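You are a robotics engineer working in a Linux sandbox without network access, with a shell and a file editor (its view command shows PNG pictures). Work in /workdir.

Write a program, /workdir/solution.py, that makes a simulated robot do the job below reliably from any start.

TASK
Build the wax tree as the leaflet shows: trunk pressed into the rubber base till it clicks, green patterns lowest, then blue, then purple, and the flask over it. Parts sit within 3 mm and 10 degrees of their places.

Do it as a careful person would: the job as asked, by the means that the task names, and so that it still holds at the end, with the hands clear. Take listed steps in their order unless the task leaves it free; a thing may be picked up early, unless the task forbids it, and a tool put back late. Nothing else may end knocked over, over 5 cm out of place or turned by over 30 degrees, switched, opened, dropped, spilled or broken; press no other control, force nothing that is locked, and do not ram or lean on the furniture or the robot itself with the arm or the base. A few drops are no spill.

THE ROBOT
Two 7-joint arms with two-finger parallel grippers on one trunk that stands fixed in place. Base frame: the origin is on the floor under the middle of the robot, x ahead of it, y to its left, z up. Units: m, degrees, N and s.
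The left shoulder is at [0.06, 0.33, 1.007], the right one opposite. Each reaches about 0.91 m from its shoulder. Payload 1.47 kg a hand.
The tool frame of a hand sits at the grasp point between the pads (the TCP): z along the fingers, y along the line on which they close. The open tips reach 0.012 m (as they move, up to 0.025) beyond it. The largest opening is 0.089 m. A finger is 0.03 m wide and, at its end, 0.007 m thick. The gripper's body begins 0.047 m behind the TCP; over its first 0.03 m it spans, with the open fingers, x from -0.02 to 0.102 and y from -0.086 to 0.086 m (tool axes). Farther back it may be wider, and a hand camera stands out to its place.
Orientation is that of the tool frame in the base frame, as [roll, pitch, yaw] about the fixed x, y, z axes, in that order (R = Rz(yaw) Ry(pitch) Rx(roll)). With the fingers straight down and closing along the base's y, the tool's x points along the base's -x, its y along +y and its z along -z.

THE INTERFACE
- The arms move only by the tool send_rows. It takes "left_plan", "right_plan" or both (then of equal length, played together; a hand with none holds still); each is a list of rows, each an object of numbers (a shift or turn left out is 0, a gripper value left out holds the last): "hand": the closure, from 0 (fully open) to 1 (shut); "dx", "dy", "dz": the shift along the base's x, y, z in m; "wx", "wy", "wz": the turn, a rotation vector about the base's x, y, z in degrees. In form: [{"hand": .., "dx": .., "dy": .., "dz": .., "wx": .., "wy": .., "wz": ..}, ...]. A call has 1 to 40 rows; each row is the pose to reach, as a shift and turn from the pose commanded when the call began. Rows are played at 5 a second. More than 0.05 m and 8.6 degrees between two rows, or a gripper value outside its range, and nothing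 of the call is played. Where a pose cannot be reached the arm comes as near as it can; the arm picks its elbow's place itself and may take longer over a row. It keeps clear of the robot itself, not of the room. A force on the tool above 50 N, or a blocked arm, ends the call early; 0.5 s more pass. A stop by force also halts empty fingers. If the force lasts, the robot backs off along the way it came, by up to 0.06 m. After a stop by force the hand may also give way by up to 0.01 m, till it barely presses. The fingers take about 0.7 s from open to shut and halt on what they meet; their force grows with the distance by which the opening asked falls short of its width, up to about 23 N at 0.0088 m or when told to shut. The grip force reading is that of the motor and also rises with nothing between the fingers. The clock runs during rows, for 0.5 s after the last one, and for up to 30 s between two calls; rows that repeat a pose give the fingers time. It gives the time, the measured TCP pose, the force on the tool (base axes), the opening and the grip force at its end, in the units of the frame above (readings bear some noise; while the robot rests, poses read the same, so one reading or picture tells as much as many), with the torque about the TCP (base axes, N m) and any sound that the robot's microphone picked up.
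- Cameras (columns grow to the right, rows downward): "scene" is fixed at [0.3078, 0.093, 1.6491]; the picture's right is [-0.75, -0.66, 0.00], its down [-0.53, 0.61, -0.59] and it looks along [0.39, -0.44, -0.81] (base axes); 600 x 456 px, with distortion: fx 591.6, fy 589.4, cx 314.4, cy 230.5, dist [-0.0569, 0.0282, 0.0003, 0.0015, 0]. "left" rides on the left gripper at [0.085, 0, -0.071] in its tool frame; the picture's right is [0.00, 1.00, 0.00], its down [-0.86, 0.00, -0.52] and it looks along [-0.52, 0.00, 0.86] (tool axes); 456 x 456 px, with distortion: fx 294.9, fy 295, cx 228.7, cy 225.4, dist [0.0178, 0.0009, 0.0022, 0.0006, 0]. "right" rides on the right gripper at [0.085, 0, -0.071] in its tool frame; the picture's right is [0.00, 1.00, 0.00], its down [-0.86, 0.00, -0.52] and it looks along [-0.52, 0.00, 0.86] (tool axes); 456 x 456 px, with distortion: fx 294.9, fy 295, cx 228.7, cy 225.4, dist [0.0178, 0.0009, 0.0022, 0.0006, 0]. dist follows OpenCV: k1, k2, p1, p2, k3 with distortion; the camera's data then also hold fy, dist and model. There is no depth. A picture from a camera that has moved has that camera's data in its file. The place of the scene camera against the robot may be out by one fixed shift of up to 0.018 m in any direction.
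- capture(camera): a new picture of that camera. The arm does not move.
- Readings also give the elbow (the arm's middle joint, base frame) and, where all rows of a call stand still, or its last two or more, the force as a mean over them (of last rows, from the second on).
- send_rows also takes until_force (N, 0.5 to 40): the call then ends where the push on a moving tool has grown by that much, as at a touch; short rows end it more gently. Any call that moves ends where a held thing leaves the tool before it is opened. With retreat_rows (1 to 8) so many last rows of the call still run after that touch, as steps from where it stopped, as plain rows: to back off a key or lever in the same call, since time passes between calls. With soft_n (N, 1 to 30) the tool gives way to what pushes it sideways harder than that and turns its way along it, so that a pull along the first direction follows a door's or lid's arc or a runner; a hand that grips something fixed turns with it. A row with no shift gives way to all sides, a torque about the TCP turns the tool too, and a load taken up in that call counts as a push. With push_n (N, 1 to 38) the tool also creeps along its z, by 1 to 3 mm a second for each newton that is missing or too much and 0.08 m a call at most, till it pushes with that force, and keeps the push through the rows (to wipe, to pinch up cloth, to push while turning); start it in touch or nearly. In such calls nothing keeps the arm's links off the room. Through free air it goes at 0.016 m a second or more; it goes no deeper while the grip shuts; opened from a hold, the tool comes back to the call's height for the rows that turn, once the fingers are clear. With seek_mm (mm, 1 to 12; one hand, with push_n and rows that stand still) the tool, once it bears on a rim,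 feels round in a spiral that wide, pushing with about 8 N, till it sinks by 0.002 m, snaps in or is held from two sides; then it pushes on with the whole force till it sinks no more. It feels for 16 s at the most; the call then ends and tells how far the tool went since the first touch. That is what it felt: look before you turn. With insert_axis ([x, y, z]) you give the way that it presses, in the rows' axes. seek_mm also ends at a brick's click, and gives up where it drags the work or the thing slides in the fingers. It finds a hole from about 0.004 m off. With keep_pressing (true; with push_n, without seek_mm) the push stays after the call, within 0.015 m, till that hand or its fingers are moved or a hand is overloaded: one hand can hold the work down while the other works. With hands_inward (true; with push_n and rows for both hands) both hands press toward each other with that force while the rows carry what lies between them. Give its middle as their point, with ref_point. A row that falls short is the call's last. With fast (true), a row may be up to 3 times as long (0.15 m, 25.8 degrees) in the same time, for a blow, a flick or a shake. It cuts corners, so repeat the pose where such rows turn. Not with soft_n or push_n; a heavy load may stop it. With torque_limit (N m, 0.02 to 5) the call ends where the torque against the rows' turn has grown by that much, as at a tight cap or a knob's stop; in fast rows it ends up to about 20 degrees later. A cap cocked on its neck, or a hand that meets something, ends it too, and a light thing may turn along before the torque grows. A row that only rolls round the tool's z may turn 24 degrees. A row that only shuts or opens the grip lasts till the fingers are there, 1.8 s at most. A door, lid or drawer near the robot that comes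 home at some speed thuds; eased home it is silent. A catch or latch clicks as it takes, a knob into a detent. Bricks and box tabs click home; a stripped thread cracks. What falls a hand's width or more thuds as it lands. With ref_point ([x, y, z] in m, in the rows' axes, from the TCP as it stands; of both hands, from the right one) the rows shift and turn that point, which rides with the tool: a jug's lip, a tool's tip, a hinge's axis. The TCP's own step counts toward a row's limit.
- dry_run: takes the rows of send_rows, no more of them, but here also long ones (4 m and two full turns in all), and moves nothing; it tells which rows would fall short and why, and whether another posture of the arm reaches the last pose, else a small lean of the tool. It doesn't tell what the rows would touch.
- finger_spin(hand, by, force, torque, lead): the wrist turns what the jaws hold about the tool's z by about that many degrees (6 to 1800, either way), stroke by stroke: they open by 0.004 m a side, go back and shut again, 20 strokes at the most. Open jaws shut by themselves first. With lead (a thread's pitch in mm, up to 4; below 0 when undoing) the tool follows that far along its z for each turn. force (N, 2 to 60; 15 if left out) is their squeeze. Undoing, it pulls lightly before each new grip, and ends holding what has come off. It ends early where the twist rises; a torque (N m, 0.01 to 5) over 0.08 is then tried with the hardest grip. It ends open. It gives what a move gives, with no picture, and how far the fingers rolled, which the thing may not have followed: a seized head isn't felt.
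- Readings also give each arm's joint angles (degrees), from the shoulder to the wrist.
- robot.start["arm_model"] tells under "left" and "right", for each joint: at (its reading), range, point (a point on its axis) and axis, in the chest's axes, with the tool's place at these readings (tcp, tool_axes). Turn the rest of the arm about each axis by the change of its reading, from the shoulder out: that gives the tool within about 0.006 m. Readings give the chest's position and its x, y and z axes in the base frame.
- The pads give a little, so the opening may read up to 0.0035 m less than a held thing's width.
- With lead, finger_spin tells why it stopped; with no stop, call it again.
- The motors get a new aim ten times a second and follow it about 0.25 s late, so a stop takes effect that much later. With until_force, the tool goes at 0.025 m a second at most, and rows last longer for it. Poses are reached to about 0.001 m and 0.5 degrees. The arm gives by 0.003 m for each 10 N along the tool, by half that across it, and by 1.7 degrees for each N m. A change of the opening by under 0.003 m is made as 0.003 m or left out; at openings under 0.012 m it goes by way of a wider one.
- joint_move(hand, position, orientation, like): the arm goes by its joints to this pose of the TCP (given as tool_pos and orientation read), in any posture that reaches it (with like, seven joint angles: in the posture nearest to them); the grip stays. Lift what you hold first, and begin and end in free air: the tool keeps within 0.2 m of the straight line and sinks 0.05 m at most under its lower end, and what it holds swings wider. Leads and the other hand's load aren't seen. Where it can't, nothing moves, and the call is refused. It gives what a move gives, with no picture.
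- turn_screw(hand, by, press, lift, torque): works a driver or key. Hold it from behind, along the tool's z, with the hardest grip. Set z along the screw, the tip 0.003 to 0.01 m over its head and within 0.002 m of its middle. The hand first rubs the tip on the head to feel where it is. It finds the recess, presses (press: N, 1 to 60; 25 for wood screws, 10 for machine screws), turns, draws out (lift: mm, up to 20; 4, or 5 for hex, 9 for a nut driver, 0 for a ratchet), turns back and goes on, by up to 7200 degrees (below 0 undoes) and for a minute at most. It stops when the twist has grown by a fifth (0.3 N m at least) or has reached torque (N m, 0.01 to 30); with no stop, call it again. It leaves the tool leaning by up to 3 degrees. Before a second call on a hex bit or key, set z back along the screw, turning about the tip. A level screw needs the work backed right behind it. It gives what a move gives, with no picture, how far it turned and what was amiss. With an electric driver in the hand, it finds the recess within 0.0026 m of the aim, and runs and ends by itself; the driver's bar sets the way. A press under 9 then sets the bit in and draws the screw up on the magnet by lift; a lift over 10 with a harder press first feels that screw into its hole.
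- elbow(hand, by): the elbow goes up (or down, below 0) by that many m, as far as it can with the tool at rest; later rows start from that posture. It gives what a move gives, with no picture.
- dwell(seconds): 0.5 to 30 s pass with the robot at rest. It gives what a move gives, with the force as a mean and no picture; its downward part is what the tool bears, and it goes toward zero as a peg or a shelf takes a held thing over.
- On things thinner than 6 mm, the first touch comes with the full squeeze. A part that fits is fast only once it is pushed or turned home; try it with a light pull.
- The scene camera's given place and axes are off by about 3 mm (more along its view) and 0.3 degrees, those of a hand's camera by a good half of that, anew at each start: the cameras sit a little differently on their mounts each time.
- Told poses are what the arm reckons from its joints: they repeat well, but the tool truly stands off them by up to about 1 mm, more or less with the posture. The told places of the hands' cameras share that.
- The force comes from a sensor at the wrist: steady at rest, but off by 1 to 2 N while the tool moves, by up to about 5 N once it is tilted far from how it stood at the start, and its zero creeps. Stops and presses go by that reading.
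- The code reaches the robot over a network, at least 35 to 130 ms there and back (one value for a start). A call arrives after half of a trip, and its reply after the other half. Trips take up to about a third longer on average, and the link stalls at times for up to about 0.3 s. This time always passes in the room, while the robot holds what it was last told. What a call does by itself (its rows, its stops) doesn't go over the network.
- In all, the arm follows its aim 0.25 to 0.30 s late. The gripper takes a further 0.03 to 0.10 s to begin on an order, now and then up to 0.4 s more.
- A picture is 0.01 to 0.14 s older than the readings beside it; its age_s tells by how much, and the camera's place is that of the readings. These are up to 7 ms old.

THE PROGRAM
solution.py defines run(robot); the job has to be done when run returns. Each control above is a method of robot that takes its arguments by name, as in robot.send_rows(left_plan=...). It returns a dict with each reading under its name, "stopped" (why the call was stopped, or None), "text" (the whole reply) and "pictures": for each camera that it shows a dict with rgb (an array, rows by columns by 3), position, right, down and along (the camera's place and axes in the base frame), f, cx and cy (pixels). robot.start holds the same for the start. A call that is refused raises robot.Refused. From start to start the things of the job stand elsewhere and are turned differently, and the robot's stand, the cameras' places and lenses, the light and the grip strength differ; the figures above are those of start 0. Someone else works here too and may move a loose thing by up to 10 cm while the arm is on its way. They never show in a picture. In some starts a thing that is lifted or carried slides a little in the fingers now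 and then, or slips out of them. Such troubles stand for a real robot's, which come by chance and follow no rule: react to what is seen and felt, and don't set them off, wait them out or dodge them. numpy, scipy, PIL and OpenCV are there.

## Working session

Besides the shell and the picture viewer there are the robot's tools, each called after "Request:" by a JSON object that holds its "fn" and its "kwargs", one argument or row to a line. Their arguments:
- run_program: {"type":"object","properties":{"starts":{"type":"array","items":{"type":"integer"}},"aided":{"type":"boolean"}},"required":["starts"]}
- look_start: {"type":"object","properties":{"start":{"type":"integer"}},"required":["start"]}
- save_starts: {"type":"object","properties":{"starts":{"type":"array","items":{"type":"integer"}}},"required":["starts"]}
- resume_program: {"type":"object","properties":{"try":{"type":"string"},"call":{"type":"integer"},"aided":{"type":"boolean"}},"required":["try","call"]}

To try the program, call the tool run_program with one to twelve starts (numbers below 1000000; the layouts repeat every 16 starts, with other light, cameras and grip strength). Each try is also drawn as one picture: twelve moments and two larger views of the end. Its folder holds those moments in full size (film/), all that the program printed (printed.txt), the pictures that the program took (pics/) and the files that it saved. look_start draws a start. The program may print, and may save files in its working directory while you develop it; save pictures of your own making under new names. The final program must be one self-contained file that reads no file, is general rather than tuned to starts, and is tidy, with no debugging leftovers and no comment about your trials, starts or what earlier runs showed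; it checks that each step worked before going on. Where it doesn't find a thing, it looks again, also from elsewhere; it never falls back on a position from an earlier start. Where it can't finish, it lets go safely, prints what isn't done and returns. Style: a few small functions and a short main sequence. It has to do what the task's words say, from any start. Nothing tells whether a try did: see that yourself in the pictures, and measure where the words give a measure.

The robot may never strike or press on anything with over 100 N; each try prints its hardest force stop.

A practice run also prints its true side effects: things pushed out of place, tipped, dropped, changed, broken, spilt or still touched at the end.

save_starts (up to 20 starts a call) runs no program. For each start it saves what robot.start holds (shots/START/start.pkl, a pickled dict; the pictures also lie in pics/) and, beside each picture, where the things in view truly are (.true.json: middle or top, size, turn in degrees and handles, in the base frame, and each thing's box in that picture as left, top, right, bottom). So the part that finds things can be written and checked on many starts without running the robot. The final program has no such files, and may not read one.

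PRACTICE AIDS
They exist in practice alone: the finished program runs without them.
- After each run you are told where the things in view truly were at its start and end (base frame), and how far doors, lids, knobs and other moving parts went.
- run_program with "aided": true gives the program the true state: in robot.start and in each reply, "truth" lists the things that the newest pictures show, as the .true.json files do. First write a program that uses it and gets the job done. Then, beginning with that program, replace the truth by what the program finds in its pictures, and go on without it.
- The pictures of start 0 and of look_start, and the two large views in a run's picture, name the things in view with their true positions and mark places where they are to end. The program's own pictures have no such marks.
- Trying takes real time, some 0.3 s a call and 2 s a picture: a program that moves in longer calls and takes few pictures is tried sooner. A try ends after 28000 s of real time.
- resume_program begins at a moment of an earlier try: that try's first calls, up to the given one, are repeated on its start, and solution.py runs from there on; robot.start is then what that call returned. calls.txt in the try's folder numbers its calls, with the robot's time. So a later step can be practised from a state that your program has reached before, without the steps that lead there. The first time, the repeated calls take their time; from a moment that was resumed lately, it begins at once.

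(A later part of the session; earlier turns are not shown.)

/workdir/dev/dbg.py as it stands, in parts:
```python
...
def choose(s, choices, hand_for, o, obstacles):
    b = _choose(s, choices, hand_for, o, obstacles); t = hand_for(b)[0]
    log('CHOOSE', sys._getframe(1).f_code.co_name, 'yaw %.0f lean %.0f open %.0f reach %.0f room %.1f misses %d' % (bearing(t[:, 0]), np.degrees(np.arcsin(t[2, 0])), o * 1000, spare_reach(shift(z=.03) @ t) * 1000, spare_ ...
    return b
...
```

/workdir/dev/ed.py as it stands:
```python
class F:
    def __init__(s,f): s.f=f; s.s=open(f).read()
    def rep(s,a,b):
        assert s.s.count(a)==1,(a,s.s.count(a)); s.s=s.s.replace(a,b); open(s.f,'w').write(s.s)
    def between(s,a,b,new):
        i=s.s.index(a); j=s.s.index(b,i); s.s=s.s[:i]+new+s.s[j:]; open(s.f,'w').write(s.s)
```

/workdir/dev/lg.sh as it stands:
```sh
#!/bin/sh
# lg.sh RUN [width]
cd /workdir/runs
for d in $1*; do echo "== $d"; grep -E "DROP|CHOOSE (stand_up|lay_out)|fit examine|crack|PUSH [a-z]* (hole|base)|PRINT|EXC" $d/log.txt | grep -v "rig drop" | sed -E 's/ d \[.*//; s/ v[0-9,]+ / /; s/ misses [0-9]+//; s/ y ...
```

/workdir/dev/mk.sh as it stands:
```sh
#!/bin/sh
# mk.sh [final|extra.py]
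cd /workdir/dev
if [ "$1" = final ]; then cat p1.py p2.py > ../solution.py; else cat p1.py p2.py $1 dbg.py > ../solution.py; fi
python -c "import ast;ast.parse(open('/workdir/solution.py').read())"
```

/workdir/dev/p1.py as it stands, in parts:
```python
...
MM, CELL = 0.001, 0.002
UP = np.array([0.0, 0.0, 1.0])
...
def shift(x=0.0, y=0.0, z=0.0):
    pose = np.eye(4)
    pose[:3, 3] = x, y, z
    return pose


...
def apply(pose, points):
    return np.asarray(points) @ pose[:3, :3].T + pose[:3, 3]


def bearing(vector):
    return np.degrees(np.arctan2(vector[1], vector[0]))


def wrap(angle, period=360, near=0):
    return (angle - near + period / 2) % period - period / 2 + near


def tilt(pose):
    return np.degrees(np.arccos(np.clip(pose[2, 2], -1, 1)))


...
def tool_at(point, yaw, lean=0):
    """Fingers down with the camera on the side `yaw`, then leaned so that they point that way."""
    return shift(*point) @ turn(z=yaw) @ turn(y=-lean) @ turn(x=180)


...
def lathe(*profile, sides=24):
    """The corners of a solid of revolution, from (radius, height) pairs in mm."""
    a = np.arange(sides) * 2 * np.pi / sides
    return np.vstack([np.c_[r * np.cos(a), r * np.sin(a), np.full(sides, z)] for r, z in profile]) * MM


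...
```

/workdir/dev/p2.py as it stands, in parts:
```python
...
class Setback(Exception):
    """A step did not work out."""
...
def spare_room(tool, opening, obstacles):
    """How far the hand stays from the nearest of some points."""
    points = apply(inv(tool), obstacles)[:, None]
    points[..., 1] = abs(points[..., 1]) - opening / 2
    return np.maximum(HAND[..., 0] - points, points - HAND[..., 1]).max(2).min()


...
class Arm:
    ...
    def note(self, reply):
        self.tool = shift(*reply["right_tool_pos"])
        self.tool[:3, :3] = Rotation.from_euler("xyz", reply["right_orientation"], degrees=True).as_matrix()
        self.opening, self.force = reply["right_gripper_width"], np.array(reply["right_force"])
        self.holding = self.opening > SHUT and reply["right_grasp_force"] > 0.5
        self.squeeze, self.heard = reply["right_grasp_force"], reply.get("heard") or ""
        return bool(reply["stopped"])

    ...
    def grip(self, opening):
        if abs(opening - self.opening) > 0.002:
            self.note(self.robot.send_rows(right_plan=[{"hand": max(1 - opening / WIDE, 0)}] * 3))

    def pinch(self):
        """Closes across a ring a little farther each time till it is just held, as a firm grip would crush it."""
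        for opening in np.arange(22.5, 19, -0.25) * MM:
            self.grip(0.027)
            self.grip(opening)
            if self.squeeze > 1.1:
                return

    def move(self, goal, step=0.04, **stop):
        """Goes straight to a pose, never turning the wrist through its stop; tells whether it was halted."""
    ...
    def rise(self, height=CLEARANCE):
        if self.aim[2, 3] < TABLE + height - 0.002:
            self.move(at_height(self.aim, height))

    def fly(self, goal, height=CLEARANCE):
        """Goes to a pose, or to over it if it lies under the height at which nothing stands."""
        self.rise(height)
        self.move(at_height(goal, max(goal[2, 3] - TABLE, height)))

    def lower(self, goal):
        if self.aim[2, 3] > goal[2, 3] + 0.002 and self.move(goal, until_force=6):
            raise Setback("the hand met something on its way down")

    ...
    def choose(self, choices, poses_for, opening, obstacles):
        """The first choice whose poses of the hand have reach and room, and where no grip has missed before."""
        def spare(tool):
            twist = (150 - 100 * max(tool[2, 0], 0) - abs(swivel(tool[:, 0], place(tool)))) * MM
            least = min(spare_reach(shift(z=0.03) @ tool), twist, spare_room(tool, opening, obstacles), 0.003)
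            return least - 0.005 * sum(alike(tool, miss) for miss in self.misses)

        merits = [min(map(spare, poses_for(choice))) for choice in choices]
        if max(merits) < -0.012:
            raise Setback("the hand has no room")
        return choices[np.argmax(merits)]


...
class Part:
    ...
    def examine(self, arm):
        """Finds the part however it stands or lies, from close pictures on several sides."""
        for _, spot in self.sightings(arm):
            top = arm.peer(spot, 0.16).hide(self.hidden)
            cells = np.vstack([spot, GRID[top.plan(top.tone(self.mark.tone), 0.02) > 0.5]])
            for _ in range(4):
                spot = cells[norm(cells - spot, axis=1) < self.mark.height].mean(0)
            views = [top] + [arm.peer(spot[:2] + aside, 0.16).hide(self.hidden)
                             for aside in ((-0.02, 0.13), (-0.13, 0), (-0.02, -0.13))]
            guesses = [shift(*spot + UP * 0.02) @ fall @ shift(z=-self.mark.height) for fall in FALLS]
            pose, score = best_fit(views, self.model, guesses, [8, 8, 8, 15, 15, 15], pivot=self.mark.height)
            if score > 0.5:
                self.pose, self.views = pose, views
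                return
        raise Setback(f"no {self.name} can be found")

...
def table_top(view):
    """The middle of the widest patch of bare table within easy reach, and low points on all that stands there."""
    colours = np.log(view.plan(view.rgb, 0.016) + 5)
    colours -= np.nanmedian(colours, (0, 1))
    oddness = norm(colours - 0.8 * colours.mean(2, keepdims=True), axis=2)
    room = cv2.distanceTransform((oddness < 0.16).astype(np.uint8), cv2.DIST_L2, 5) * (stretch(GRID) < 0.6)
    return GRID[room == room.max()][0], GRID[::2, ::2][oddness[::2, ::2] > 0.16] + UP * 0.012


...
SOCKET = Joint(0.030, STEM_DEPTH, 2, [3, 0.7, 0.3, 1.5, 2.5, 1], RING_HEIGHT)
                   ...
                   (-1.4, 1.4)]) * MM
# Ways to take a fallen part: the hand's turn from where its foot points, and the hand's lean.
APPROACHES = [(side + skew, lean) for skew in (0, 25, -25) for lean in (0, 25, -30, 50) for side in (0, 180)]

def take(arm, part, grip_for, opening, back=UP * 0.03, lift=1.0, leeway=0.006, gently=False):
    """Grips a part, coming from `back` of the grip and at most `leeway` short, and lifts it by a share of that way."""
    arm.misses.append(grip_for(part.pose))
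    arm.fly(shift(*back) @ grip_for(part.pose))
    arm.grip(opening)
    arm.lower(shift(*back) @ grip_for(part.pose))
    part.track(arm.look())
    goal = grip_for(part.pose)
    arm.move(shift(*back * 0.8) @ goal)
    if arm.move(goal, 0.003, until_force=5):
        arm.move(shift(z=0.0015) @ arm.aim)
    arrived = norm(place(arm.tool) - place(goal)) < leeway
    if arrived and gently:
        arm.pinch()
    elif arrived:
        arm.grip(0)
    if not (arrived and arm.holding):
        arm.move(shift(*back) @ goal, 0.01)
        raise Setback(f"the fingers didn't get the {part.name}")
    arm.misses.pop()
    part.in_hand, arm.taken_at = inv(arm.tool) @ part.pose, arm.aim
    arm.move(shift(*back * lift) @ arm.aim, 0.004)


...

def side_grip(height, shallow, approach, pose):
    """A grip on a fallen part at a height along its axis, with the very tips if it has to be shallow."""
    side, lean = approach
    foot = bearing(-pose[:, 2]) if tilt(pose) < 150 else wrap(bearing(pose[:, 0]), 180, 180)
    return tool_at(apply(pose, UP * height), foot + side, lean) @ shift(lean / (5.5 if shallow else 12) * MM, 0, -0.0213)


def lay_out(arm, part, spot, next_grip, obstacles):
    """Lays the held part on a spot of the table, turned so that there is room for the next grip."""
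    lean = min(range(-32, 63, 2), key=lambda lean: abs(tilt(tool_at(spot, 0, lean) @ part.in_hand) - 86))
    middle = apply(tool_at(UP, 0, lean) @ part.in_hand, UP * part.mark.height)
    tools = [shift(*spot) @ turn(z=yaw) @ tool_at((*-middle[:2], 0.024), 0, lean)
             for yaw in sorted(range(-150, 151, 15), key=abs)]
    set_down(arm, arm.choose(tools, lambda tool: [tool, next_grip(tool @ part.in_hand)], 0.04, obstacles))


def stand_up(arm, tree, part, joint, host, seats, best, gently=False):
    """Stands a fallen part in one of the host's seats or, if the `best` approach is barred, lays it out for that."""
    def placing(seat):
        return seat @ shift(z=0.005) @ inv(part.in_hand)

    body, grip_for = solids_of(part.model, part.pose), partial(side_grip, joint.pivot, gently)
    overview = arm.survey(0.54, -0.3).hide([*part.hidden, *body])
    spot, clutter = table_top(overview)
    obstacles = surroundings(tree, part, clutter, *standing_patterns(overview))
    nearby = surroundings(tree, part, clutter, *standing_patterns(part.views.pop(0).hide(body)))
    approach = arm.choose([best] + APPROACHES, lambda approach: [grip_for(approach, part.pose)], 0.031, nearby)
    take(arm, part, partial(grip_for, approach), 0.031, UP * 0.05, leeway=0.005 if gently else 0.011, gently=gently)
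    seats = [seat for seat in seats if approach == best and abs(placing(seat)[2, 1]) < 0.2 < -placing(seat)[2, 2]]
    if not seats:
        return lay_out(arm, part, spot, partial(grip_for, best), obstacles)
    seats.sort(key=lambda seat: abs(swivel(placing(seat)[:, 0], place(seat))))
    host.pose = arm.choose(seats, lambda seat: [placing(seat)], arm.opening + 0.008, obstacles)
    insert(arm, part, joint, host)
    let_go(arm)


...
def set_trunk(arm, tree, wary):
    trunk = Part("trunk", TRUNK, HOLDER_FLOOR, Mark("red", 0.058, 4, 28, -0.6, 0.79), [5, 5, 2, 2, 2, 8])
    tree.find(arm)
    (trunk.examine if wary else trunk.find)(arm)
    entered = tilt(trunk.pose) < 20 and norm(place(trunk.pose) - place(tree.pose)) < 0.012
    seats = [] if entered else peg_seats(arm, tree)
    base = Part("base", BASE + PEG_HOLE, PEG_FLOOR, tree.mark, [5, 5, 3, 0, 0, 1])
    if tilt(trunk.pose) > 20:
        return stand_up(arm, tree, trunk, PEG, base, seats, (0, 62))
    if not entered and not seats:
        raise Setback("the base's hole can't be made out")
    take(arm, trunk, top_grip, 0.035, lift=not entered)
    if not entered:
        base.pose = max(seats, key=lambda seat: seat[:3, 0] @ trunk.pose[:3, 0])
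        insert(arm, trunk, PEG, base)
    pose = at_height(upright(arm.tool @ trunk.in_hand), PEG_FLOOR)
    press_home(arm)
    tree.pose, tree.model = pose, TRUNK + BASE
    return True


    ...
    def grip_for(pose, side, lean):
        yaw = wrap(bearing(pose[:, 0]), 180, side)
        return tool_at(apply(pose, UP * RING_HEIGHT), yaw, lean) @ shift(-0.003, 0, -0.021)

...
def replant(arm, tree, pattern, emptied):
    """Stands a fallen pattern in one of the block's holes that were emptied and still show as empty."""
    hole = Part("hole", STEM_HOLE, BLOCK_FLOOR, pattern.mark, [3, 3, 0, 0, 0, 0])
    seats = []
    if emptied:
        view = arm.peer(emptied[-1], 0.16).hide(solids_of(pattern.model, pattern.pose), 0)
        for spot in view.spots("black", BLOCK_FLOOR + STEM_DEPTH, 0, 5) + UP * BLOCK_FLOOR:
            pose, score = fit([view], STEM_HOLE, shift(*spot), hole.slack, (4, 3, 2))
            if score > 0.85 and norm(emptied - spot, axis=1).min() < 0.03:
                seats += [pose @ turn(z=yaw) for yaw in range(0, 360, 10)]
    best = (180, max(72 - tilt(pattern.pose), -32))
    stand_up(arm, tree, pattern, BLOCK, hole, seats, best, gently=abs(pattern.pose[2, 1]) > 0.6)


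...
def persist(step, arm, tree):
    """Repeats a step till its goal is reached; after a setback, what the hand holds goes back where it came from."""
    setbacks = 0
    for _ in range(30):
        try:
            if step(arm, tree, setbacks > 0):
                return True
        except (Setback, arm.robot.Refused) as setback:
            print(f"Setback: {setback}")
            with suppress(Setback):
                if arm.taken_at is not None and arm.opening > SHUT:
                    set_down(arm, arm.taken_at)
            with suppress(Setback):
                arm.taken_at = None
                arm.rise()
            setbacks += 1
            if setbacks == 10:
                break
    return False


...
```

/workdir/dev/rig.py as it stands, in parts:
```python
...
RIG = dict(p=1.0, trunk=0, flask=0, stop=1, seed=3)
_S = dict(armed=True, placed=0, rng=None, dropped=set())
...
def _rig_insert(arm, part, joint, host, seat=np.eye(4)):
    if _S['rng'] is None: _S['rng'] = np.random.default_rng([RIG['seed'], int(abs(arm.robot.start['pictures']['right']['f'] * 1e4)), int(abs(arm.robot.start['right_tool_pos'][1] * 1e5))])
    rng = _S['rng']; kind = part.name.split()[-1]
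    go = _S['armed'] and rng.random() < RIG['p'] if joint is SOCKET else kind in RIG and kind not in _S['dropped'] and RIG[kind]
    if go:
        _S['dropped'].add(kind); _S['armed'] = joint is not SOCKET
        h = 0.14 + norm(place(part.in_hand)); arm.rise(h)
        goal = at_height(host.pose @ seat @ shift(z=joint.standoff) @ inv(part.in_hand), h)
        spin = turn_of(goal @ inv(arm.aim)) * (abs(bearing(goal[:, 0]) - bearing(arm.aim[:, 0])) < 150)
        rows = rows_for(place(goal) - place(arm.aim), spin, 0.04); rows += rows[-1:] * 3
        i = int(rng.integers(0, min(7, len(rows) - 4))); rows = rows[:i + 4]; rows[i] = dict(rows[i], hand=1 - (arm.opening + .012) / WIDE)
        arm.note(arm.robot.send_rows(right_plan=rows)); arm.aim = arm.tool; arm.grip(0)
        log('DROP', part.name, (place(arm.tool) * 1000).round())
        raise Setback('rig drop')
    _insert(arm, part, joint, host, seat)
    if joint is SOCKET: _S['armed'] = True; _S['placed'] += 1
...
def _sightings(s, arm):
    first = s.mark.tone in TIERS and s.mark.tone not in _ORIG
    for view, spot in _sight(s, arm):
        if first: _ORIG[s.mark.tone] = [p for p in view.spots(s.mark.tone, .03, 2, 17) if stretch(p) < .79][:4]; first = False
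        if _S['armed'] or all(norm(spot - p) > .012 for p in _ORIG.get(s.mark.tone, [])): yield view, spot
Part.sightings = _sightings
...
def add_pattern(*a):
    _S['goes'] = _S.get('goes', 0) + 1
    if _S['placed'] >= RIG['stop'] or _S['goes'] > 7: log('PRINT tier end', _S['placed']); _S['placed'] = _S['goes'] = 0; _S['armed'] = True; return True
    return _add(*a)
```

```bash
cd /workdir/dev && cat > lg2.sh <<'EOF'
#!/bin/sh
./lg.sh $1 140 | grep -vE "PUSH trunk|pics" | sed -E 's/Setback: /! /; s/ pattern//; s/ nudge//; s/ (green|blue|purple) q/ q/; s/PUSH [a-z]+ /P /; s/ open [0-9]+ reach -?[0-9]+//; s/ felt \[.* (-?[0-9.]+) ?\]/ h \1/; s/stand_up/SU/; s/lay_out/LO/; s/\.[0-9]? / /g; s/ yaw//; s/ lean//; s/ at / /' | awk '/==|DROP/{printf "\n%s", $0; next} {c=$1; $1=""; printf " |%s%s", ($2=="EX"?" "c:""), $0} END{print ""}'
EOF
chmod +x lg2.sh; ./lg2.sh 016
```

```text
== 016_start0
c60 DROP green [ 620 -360 926.] | c74 EX q 0.94 [ 640 -347 767.2] head 53 tilt 130 ax 0.61 | SU 53 0 room -4 (180, 0) | ! the fingers didn't get the green | c102 EX q 0.91 [ 636 -348 763.1] head 51 tilt 121 ax 0.76 | SU 76 0 room -5 (205, 0) | ! the fingers didn't get the green | c130 EX q 0.79 [ 632 -349 745.2] head 49 tilt 87 ax 1.00 | SU 49 -15 room -5 (180, np.float64(-15.373128781451726)) | ! the fingers didn't get the green | c158 EX q 0.81 [ 632 -349 744.8] head 49 tilt 87 ax 0.99 | SU -156 -30 room -7 (-25, -30) | ! the fingers didn't get the green | c188 EX q 0.79 [ 632 -349 744.2] head 49 tilt 85 ax 1.00 | SU 49 -14 room -5 (180, np.float64(-13.928715676656651)) | ! the fingers didn't get the green | c216 EX q 0.77 [ 632 -349 744.7] head 49 tilt 86 ax 0.98 | SU 49 0 room -5 (180, 0) | ! the fingers didn't get the green | tier end 0
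c247 DROP blue [ 660 -336 925.] | c261 EX q 0.93 [ 685 -348 769.1] head 95 tilt 129 ax 0.02 | SU -60 50 room -5 (25, 50) | ! the fingers didn't get the blue | c289 EX q 0.93 [ 685 -349 769.3] head 96 tilt 129 ax 0.01 | SU 121 0 room -5 (205, 0) | ! the fingers didn't get the blue | c317 EX q 0.97 [ 687 -349 769.4] head 100 tilt 128 ax 0.02 | SU 100 0 room -5 (180, 0) | ! the fingers didn't get the blue | c345 EX q 0.93 [ 694 -350 768.4] head 111 tilt 127 ax 0.00 | SU 86 0 room -4 (155, 0) | ! the fingers didn't get the blue | c373 EX q 0.89 [ 709 -352 758.3] head 129 tilt 107 ax 0.00 | SU 104 0 room -5 (155, 0) | ! the fingers didn't get the blue | c401 EX q 0.89 [ 709 -352 759.1] head 129 tilt 107 ax 0.01 | SU -76 50 room -5 (-25, 50) | ! the fingers didn't get the blue | tier end 0
c432 DROP purple [ 635 -416 924.] | c446 EX q 0.94 [ 650 -313 743.9] head -8 tilt 85 ax 1.00 | SU -33 50 room -6 (155, 50) | ! the fingers didn't get the purple | c474 EX q 0.94 [ 650 -313 743.8] head -8 tilt 84 ax 0.98 | SU 17 0 room -8 (205, 0) | ! the fingers didn't get the purple | c502 EX q 0.95 [ 650 -314 744.2] head -8 tilt 85 ax 0.98 | SU 147 -30 room -10 (-25, -30) | ! the fingers didn't get the purple | c530 EX q 0.95 [ 650 -313 743.7] head -8 tilt 85 ax 0.99 | SU 147 0 room -11 (-25, 0) | ! the fingers didn't get the purple | c558 EX q 0.95 [ 650 -313 743.5] head -8 tilt 85 ax 0.98 | SU -33 50 room -6 (155, 50) | ! the fingers didn't get the purple | c586 EX q 0.91 [ 650 -313 744 ] head -8 tilt 85 ax 1.00 | SU -8 -14 room -11 (180, np.float64(-13.794917910732636)) | ! the fingers didn't get the purple | tier end 0 | The wax tree is built.
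== 016_start1
c58 DROP green [ 618 -260 925.] | c72 EX q 0.77 [ 609 -226 760.7] head -179 tilt 90 ax 1.00 | SU -24 50 room -1 (-25, 50) | LO 0 48 room 23 | c127 EX q 0.00 [ 404 -238 760.] head 0 tilt 90 ax 0.00 | c138 EX q 0.77 [ 593 -404 742.9] head -159 tilt 88 ax 1.00 | SU 21 0 room 8 (0, 0) | LO -60 -2 room 14 | c189 EX q 0.84 [ 636 -501 744.9] head 120 tilt 91 ax 0.99 | SU 120 -20 room 12 (180, np.float64(-19.773927858350746)) | SU 14 75 room 3 | P hole [0 0.] h 8.4 | P hole [0 0.] h 7.9 | P hole [0 1.] h 8.1 | P hole [ 0 -1.] h 9.4 | P hole [1 0.] h 10.1 | P hole [-1 0.] h 10. | P hole [1 1.4] h 9. | P hole [-1 -1.4] h 11.2 | P hole [ 1 -1.4] h 8.5 | P hole [-1 1.4] h 8.7 | ! the green won't go in | c294 EX q 0.83 [ 635 -496 743.9] head 120 tilt 89 ax 0.99 | SU 120 -18 room 12 (180, np.float64(-17.86113035293154)) | ! a part slipped out of the fingers | c342 EX q 0.85 [ 635 -496 744.7] head 120 tilt 91 ax 0.99 | SU 120 -20 room 11 (180, np.float64(-19.750049889459433)) | SU 13 74 room 3 | P hole [0 0.] h 9.7 | P hole [0 0.] h 5.3 | c402 EX q 0.65 [ 594 -218 747.3] head 23 tilt 2 ax 0.04 | P base [0 0.] h 0.1 | tier end 1
c439 DROP blue [ 637 -306 926.] | c461 EX q 0.61 [ 624 -220 793.4] head -64 tilt 178 ax 0.00 | SU 140 -30 room -1 (25, -30) | LO -60 62 room 7 | c496 EX q 0.70 [ 634 -238 746.5] head -18 tilt 9 ax 0.15 | P base [0 0.] h 0.7 | tier end 1
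c533 DROP purple [ 666 -402 924.] | c547 EX q 0.74 [ 673 -329 761.3] head 106 tilt 88 ax 0.83 | SU 81 0 room 0 (155, 0) | LO -45 4 room 12 | c600 EX q 0.87 [ 598 -470 743.2] head -25 tilt 87 ax 1.00 | SU -25 -15 room 13 (180, np.float64(-15.301217184096785)) | SU 11 72 room 4 | P hole [0 0.] h 3.7 | c655 EX q 0.72 [ 594 -231 747.4] head -3 tilt 5 ax 0.09 | P base [0 0.] h 1. | tier end 1 | The wax tree is built.
== 016_start2
c58 DROP green [ 580 -216 924.] | c72 EX q 0.91 [ 496 -174 742.9] head 56 tilt 86 ax 0.99 | SU 31 25 room -3 (155, 25) | ! the fingers didn't get the green | c100 EX q 0.90 [ 496 -174 742.7] head 57 tilt 85 ax 0.99 | SU 32 50 room -3 (155, 50) | LO 0 50 room 20 | c154 EX q 0.90 [ 550 -325 742.8] head 23 tilt 86 ax 0.99 | SU 23 0 room 6 (180, 0) | LO -45 2 room 14 | c191 EX q 0.95 [ 567 -383 744.7] head -45 tilt 89 ax 1.00 | SU -45 -18 room 12 (180, np.float64(-17.88795200440066)) | SU 19 72 room 3 | P hole [0 0.] h 4.3 | c246 EX q 0.85 [ 550 -187 748 ] head -90 tilt 4 ax 0.03 | P base [0 0.] h -1.2 | tier end 1
c284 DROP blue [ 622 -269 926.] | c298 EX q 0.89 [ 625 -243 743.4] head -134 tilt 86 ax 1.00 | SU 71 0 room 6 (25, 0) | LO -45 0 room 3 | c357 EX q 0.94 [ 578 -409 743.7] head 117 tilt 84 ax 0.99 | SU 117 -13 room 22 (180, np.float64(-12.691704843933593)) | SU 11 73 room 4 | P hole [0 0.] h 3.7 | c395 EX q 0.85 [ 594 -203 747 ] head -9 tilt 5 ax 0.08 | P base [0 0.] h -1.1 | tier end 1
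c432 DROP purple [ 664 -266 924.] | c446 EX q 0.96 [ 687 -285 743.7] head -34 tilt 86 ax 1.00 | SU -59 50 room -4 (155, 50) | ! the fingers didn't get the purple | c474 EX q 0.94 [ 687 -285 743.4] head -34 tilt 86 ax 0.99 | SU 121 0 room -5 (-25, 0) | ! the fingers didn't get the purple | c502 EX q 0.95 [ 687 -285 743.9] head -34 tilt 86 ax 0.99 | SU 146 -30 room -5 (0, -30) | ! the fingers didn't get the purple | c530 EX q 0.90 [ 687 -285 744.2] head -34 tilt 86 ax 0.99 | SU -34 50 room -5 (180, 50) | ! the fingers didn't get the purple | c558 EX q 0.95 [ 687 -285 743.6] head -34 tilt 85 ax 0.99 | SU -9 50 room -9 (205, 50) | ! the fingers didn't get the purple | c586 EX q 0.94 [ 687 -285 743.6] head -34 tilt 86 ax 1.00 | SU -59 50 room -5 (155, 50) | ! the fingers didn't get the purple | tier end 0 | The wax tree is built.
== 016_start3
c57 DROP green [ 602 -281 925.] | c75 EX q 0.95 [ 635 -263 742.8] head -83 tilt 87 ax 1.00 | SU 97 0 room 8 (0, 0) | LO 45 -4 room 13 | c126 EX q 0.99 [ 567 -308 743.5] head -135 tilt 90 ax 1.00 | SU -135 -18 room 14 (180, np.float64(-18.296932930350053)) | ! the fingers didn't get the green | c154 EX q 0.92 [ 566 -308 743.8] head -135 tilt 90 ax 1.00 | SU 45 0 room 15 (0, 0) | LO -45 -2 room 8 | c207 EX q 0.98 [ 567 -429 743.1] head 135 tilt 89 ax 0.98 | SU 135 -17 room 14 (180, np.float64(-17.412506435159415)) | ! a part slipped out of the fingers | c254 EX q 0.97 [ 492 -395 743.9] head 18 tilt 90 ax 0.98 | SU 18 0 room 3 (180, 0) | LO 15 4 room 19 | c305 EX q 0.97 [549 -31 743.1] head 15 tilt 88 ax 1.00 | SU 15 -16 room 15 (180, np.float64(-16.162540568212677)) | SU 10 73 room 4 | P hole [0 0.] h 4.4 | tier end 0
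c359 DROP blue [ 656 -318 924.] | c373 EX q 0.32 [ 632 -159 774.8] head -179 tilt 100 ax 0.98 | c384 EX q 0.34 [ 626 -173 751.5] head 152 tilt 59 ax 0.11 | c397 EX q 0.32 [ 602 -157 741.8] head -44 tilt 13 ax 0.18 | c408 EX q 0.31 [ 632 -159 774.7] head -175 tilt 107 ax 0.30 | ! no blue can be found | c424 EX q 0.31 [ 632 -159 774.2] head -180 tilt 100 ax 0.98 | c435 EX q 0.35 [ 626 -173 752.7] head 153 tilt 62 ax 0.11 | c448 EX q 0.90 [ 604 -162 792.6] head 39 tilt 179 ax 0.01 | SU -14 25 room 2 (205, 25) | ! the fingers didn't get the blue | c476 EX q 0.34 [ 604 -156 742.3] head -68 tilt 11 ax 0.19 | c487 EX q 0.32 [ 627 -172 752.1] head 154 tilt 62 ax 0.11 | c500 EX q 0.31 [ 632 -159 775 ] head -179 tilt 102 ax 0.18 | c511 EX q 0.34 [ 626 -173 753 ] head 154 tilt 62 ax 0.10 | ! no blue can be found | c527 EX q 0.32 [ 603 -158 742.4] head -47 tilt 9 ax 0.14 | c538 EX q 0.31 [ 632 -159 774.6] head -176 tilt 106 ax 0.29 | c551 EX q 0.31 [ 632 -160 774.2] head -179 tilt 99 ax 0.17 | c562 EX q 0.30 [ 632 -159 775.1] head -180 tilt 101 ax 0.98 | ! no blue can be found | c578 EX q 0.32 [ 632 -159 774.4] head -180 tilt 100 ax 0.98 | c589 EX q 0.87 [ 604 -162 792 ] head 89 tilt 178 ax 0.02 | SU 166 -30 room 2 (25, -30) | ! the hand has no room | c632 EX q 0.33 [ 633 -173 752.6] head 164 tilt 65 ax 0.01 | c643 EX q 0.89 [ 608 -165 792 ] head 79 tilt 179 ax 0.01 | SU 4 0 room 2 (205, 0) | ! the hand has no room | tier end 0
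c680 DROP purple [ 626 -425 926.] | c694 EX q 0.93 [ 613 -350 765.2] head -69 tilt 107 ax 0.06 | SU -69 50 room -2 (180, 50) | LO -60 62 room 3 | c731 EX q 0.95 [ 535 -395 742.9] head -25 tilt 87 ax 0.97 | SU -25 25 room 5 (180, 25) | LO -90 26 room 5 | c783 EX q 0.97 [ 549 -299 742.2] head -90 tilt 86 ax 0.99 | SU -90 -14 room 8 (180, np.float64(-14.112454735154074)) | SU 50 73 room -2 | P hole [0 0.] h 19.4 | P hole [0 0.] h 16.3 | P hole [0 1.] h 13.5 | P hole [ 0 -1.] h 10.6 | P hole [1 0.] h 9.8 | P hole [-1 0.] h 9.6 | P hole [1 1.4] h 9.1 | P hole [-1 -1.4] h 14.1 | P hole [ 1 -1.4] h 6.5 | P hole [-1 1.4] h 14.6 | ! the purple won't go in | c886 EX q 0.98 [ 551 -299 743 ] head -90 tilt 86 ax 1.00 | SU -90 -15 room 7 (180, np.float64(-14.944496042775029)) | SU 52 73 room -3 | P hole [0 0.] h 19.5 | P hole [0 0.] h 16.4 | P hole [0 1.] h 18.3 | P hole [ 0 -1.] h 10.9 | P hole [1 0.] h 9.5 | P hole [-1 0.] h 9.2 | P hole [1 1.4] h 9.2 | P hole [-1 -1.4] h 9.6 | P hole [ 1 -1.4] h 9.2 | P hole [-1 1.4] h 10.1 | ! the purple won't go in | c988 EX q 0.97 [ 551 -300 742.8] head -91 tilt 86 ax 1.00 | SU -91 -15 room 7 (180, np.float64(-14.840935331366126)) | SU 48 73 room -3 | P hole [0 0.] h 19.7 | P hole [0 0.] h 16.8 | P hole [0 1.] h 14.1 | P hole [ 0 -1.] h 10.9 | P hole [1 0.] h 9.6 | P hole [-1 0.] h 9.7 | P hole [1 1.4] h 9.2 | P hole [-1 -1.4] h 9.5 | P hole [ 1 -1.4] h 9.4 | P hole [-1 1.4] h 10.1 | ! the purple won't go in | c1091 EX q 0.99 [ 553 -300 742.1] head -91 tilt 86 ax 1.00 | SU -91 -15 room 5 (180, np.float64(-14.535104397540962)) | SU 49 73 room -3 | P hole [0 0.] h 19.6 | P hole [0 0.] h 16.8 | P hole [0 1.] h 14. | P hole [ 0 -1.] h 11. | P hole [1 0.] h 9.6 | P hole [-1 0.] h 9.5 | P hole [1 1.4] h 9.5 | P hole [-1 -1.4] h 9.4 | P hole [ 1 -1.4]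 h 9.3 | P hole [-1 1.4] h 10.1 | ! the purple won't go in | tier end 0 | The wax tree is built.
== 016_start4
c63 DROP green [ 602 -236 925.] | c77 EX q 0.97 [ 561 -290 743.6] head 69 tilt 88 ax 0.92 | SU -111 0 room 25 (0, 0) | LO -45 -2 room 16 | c116 EX q 0.98 [ 580 -444 743.6] head 135 tilt 88 ax 0.97 | SU 135 -17 room 18 (180, np.float64(-16.543634310194605)) | SU 4 71 room 4 | P hole [0 0.] h 8.8 | P hole [0 0.] h 7.8 | P hole [0 1.] h 7.3 | P hole [ 0 -1.] h 10.7 | P hole [1 0.] h 7.7 | P hole [-1 0.] h 9.4 | P hole [1 1.4] h 9.6 | P hole [-1 -1.4] h 10.7 | P hole [ 1 -1.4] h 8.5 | P hole [-1 1.4] h 10. | ! the green won't go in | c225 EX q 0.93 [ 576 -440 743 ] head 132 tilt 86 ax 0.97 | SU 132 -14 room 18 (180, np.float64(-14.234941075477806)) | SU 14 74 room 3 | P hole [0 0.] h 2.8 | c276 EX q 0.87 [ 584 -154 747.6] head -116 tilt 7 ax 0.09 | P base [0 0.] h 8.4 | P base [0 0.] h -0. | tier end 1
c318 DROP blue [ 646 -226 926.] | ! no blue can be found | ! no blue can be found | ! no blue can be found | ! no blue can be found | ! no blue can be found | ! no blue can be found | tier end 0
c425 DROP purple [ 680 -434 925.] | c439 EX q 0.81 [ 684 -347 752.6] head 11 tilt 85 ax 1.00 | ! the hand has no room | c457 EX q 0.87 [ 684 -347 753.4] head 9 tilt 86 ax 0.96 | ! the hand has no room | c475 EX q 0.87 [ 684 -347 753 ] head 9 tilt 85 ax 0.96 | ! the hand has no room | c493 EX q 0.82 [ 684 -347 752.3] head 9 tilt 85 ax 0.96 | ! the hand has no room | c511 EX q 0.79 [ 684 -346 754.5] head 9 tilt 87 ax 0.83 | ! the hand has no room | c529 EX q 0.84 [ 684 -347 753.5] head 9 tilt 89 ax 0.99 | ! the hand has no room | tier end 0 | The wax tree is built.
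```

```bash
cd /workdir/dev && grep -B4 -A2 -E " ! .*(50|above|block)" ../runs/016_start2/log.txt | cut -c1-200; grep -B3 "slipped" ../runs/016_start[13]/log.txt | cut -d/ -f4- | cut -c9-150
```

```text
c564 mv fly [ 697.1 -297.6 925. ] yaw -9 lean 50   off [-0.3 0.2 0. ] f [ 1.3 -0.2 0.1] w 0.0884 0.1 [ 19 21 -24 111 -100 -1 110]
c566 mv lower [ 697.1 -297.6 816.1] yaw -9 lean 50 6  off [-0.2 0.2 -0.2] f [ 1.6 -0.2 0.1] w 0.0307 0.1 [ 4 32 -3 107 -138 10 146]
c567 fit track v129,130,131,134 purple q 0.94 at [ 687.5 -285.7 743.4] yaw 55.3 head -34 tilt 84.9 ax 0.98 d [ 0.2 -0.1 -0.1 -0.7 -0.1 -5. ]
c568 mv take [ 697.1 -297.4 806.2] yaw -9 lean 50   off [ 0.5 -0.6 0.8] f [1.5 0. 0.1] w 0.0307 0.1 [ 3 33 -2 106 -139 11 147]
c569 ! send_rows stopped in row 8 (right hand): the force on the tool passed its limit at 50 N (the readings are from after the stop); th None
c569 mv take [ 697.1 -297.4 766.2] yaw -9 lean 50 5 HALT off [-0.1 0.5 23.1] f [1.4 0.1 0.2] w 0.0313 0.0 [ 2 35 0 106 -141 13 149]
c570 mv take [ 697.1 -297.4 790.8] yaw -9 lean 50   off [ 0. 0.3 -0.3] f [1.6 0. 0.1] w 0.0313 0.1 [ 2 35 0 106 -141 13 149]
c305 mv take [ 621.6 -472.5 764.4] yaw 120 lean -18 5 HALT off [0. 0.4 3.6] f [-0.9 0.4 0.8] w 0.0303 0.1 [ 18 36 -31 114 8 24 -132]
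c306 mv take [ 621.6 -472.5 769.5] yaw 120 lean -18   off [ 0. 0. -0.4] f [-0.9 0.5 0.4] w 0.0303 0.0 [ 19 36 -31 114 8 24 -132]
c321 mv take [ 621.6 -472.5 819.5] yaw 120 lean -18   off [ 0.2 -0.4 0.3] f [-0.8 0.5 0.3] w 0.0207 0.4 [ 21 30 -34 114 4 30 -130]
c321 PRINT Setback: a part slipped out of the fingers

c218 mv take [ 547.5 -410.1 765.1] yaw 135 lean -17 5 HALT off [ 0.2 -0.7 2.9] f [0.6 0. 0.4] w 0.0304 0.1 [ 28 24 -34 136 4 12 -140]
c219 mv take [ 547.5 -410.1 769.5] yaw 135 lean -17   off [ 0.1 -0.9 -0.6] f [0.2 0. 0.2] w 0.0304 0.1 [ 29 23 -34 136 4 12 -140]
c234 mv take [ 547.5 -410.1 819.5] yaw 135 lean -17   off [ 0.3 -0.3 -0.2] f [ 0.3 0.2 -0.4] w 0.0209 0.5 [ 35 15 -41 135 -4 20 -136]
c234 PRINT Setback: a part slipped out of the fingers
```

```bash
cd /workdir/dev && python - <<'EOF'
from ed import F
f=F('p2.py')
f.rep('reply["right_grasp_force"] > 0.5','reply["right_grasp_force"] > 0.3')
f.rep("np.arange(22.5, 19, -0.25)","np.arange(22, 19, -0.2)")
f.rep("self.squeeze > 1.1","self.squeeze > 1.4")
f.rep('''        """The first choice whose poses of the hand have reach and room, and where no grip has missed before."""''',
'''        """The first choice whose pose of the hand has reach and room and hasn't missed; later poses count less."""''')
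f.rep("[min(map(spare, poses_for(choice))) for choice in choices]","[sum(spare(tool) / 20 ** i for i, tool in enumerate(poses_for(choice))) for choice in choices]")
f.rep("< self.mark.height].mean(0)","< 0.6 * self.mark.height].mean(0)")
f.rep("> 0.16] + UP * 0.012","> 0.16] + UP * 0.009")
f.between("# Ways to take a fallen","\n\ndef take(",'''# Ways to take a fallen part: the hand's turn from where its foot points, its lean, and its offset along the pads.
APPROACHES = [(side + skew, lean, np.sign(lean) * 0.009)
              for skew in (0, 25, -25) for lean in (0, 25, -30, 50) for side in (0, 180)]
''')
f.rep("""    if arm.move(goal, 0.003, until_force=5):
        arm.move(shift(z=0.0015) @ arm.aim)""","""    if arm.move(goal, 0.002, until_force=4):
        arm.move(shift(z=MM) @ arm.aim)""")
f.between("def side_grip(","def lay_out",'''def side_grip(height, approach, pose):
    """A grip on a fallen part at a height along its axis."""
    side, lean, offset = approach
    foot = bearing(-pose[:, 2]) if tilt(pose) < 150 else wrap(bearing(pose[:, 0]), 180, 180)
    return tool_at(apply(pose, UP * height), foot + side, lean) @ shift(offset, 0, -0.021)


def drag_clear(arm, part, obstacles):
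    """Slides a hemmed-in part into the open under the lightly pressed tips of the shut fingers."""
    middle = apply(part.pose, UP * part.mark.height)
    walls = (obstacles - middle)[obstacles[:, 2] > middle[2] - 0.005, :2]
    way = max(lathe((30, 0)), key=lambda way: sum(norm(walls - way[:2] / n, axis=1).min() * n for n in (1, 2, 4)))
    tips = middle + way / 8 + UP * 0.008
    tools = [tool_at(tips, yaw, lean) @ shift(np.sign(lean) * 0.015, 0, -0.025)
             for lean in (0, 20, -20) for yaw in sorted(range(-135, 136, 15), key=abs)]
    tool = arm.choose(tools, lambda tool: [tool, shift(*way) @ tool], 0, obstacles)
    arm.fly(tool)
    arm.grip(0)
    arm.lower(shift(z=0.008) @ tool)
    arm.move(shift(z=-0.011) @ tool, 0.0005, until_force=1.5)
    arm.move(shift(*way - UP * MM) @ arm.aim, 0.002, until_force=6)
    arm.rise()


''')
f.rep("partial(side_grip, joint.pivot, gently)","partial(side_grip, joint.pivot)")
f.rep("""    approach = arm.choose([best] + APPROACHES,""","""    if all(spare_room(grip_for(approach, part.pose), 0.031, nearby) < 0 for approach in APPROACHES):
        return drag_clear(arm, part, nearby)
    approach = arm.choose([best] + APPROACHES,""")
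f.rep("best = (180, max(72 - tilt(pattern.pose), -32))","best = (180, max(77 - tilt(pattern.pose), -32), 0)")
f.rep("(0, 62))","(0, 62, 0.005))")
f.rep("abs(placing(seat)[2, 1]) < 0.2 < -placing(seat)[2, 2]]","abs(placing(seat)[2, 1]) < 0.17 < -placing(seat)[2, 2]]")
EOF
grep -n "def choose" -A14 p2.py; grep -n "def stand_up" -A26 p2.py
```

```text
132:    def choose(self, choices, poses_for, opening, obstacles):
133-        """The first choice whose pose of the hand has reach and room and hasn't missed; later poses count less."""
134-        def spare(tool):
135-            twist = (150 - 100 * max(tool[2, 0], 0) - abs(swivel(tool[:, 0], place(tool)))) * MM
136-            least = min(spare_reach(shift(z=0.03) @ tool), twist, spare_room(tool, opening, obstacles), 0.003)
137-            return least - 0.005 * sum(alike(tool, miss) for miss in self.misses)
138-
139-        merits = [sum(spare(tool) / 20 ** i for i, tool in enumerate(poses_for(choice))) for choice in choices]
140-        if max(merits) < -0.012:
141-            raise Setback("the hand has no room")
142-        return choices[np.argmax(merits)]
143-
144-
145-# ---------------------------------------------------------------- finding
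146-
360:def stand_up(arm, tree, part, joint, host, seats, best, gently=False):
361-    """Stands a fallen part in one of the host's seats or, if the `best` approach is barred, lays it out for that."""
362-    def placing(seat):
363-        return seat @ shift(z=0.005) @ inv(part.in_hand)
364-
365-    body, grip_for = solids_of(part.model, part.pose), partial(side_grip, joint.pivot)
366-    overview = arm.survey(0.54, -0.3).hide([*part.hidden, *body])
367-    spot, clutter = table_top(overview)
368-    obstacles = surroundings(tree, part, clutter, *standing_patterns(overview))
369-    nearby = surroundings(tree, part, clutter, *standing_patterns(part.views.pop(0).hide(body)))
370-    if all(spare_room(grip_for(approach, part.pose), 0.031, nearby) < 0 for approach in APPROACHES):
371-        return drag_clear(arm, part, nearby)
372-    approach = arm.choose([best] + APPROACHES, lambda approach: [grip_for(approach, part.pose)], 0.031, nearby)
373-    take(arm, part, partial(grip_for, approach), 0.031, UP * 0.05, leeway=0.005 if gently else 0.011, gently=gently)
374-    seats = [seat for seat in seats if approach == best and abs(placing(seat)[2, 1]) < 0.17 < -placing(seat)[2, 2]]
375-    if not seats:
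376-        return lay_out(arm, part, spot, partial(grip_for, best), obstacles)
377-    seats.sort(key=lambda seat: abs(swivel(placing(seat)[:, 0], place(seat))))
378-    host.pose = arm.choose(seats, lambda seat: [placing(seat)], arm.opening + 0.008, obstacles)
379-    insert(arm, part, joint, host)
380-    let_go(arm)
381-
382-
383-# ---------------------------------------------------------------- the job
384-
385-# Each step does one piece of work and tells whether its goal is reached; `wary` is set once something went wrong.
386-
```

```bash
cd /workdir/dev && python - <<'EOF'
from ed import F
f=F('p2.py')
f.rep("""    if all(spare_room(grip_for(approach, part.pose), 0.031, nearby) < 0 for approach in APPROACHES):
        return drag_clear(arm, part, nearby)
""","""    in_base = norm(apply(inv(tree.pose) @ part.pose, UP * part.mark.height)[:2]) < 0.05
    if not in_base and all(spare_room(grip_for(approach, part.pose), 0.031, nearby) < 0 for approach in APPROACHES):
        drag_clear(arm, part, nearby)
        raise Setback(f"the {part.name} was hemmed in")
""")
f.rep("setbacks == 10","setbacks == 12")
F('dbg.py').rep("b if len(b) == 2 else '')","np.round(b[:2]) if len(b) < 4 else '')")
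r=F('rig.py')
r.rep("seed=3","seed=4, greens=3")
r.rep("go = _S['armed'] and rng.random()","go = _S['armed'] and ('green' not in part.name or _S['placed'] == 3) and rng.random()")
r.rep("_S['armed'] = joint is not SOCKET\n","_S['n'] = _S.get('n', 0) + (joint is SOCKET); _S['armed'] = joint is not SOCKET or _S['n'] < RIG['greens'] and 'green' in part.name; _S['goes'] = 0\n")
r.rep("_S['placed'] >= RIG['stop'] or","_S['placed'] >= (RIG['stop'] if a[0] else 4) or")
r.rep("if _S['armed'] or all(","if _S['armed'] or s.mark.tone == 'green' or all(")
EOF
sed -i 's/s\/ yaw\/\/;/s\/P (hole|base) \\[[^]]*\\] h\/\\1\/; s\/ yaw\/\/;/' lg2.sh; ./mk.sh rig.py
```

```text
(no output)
```

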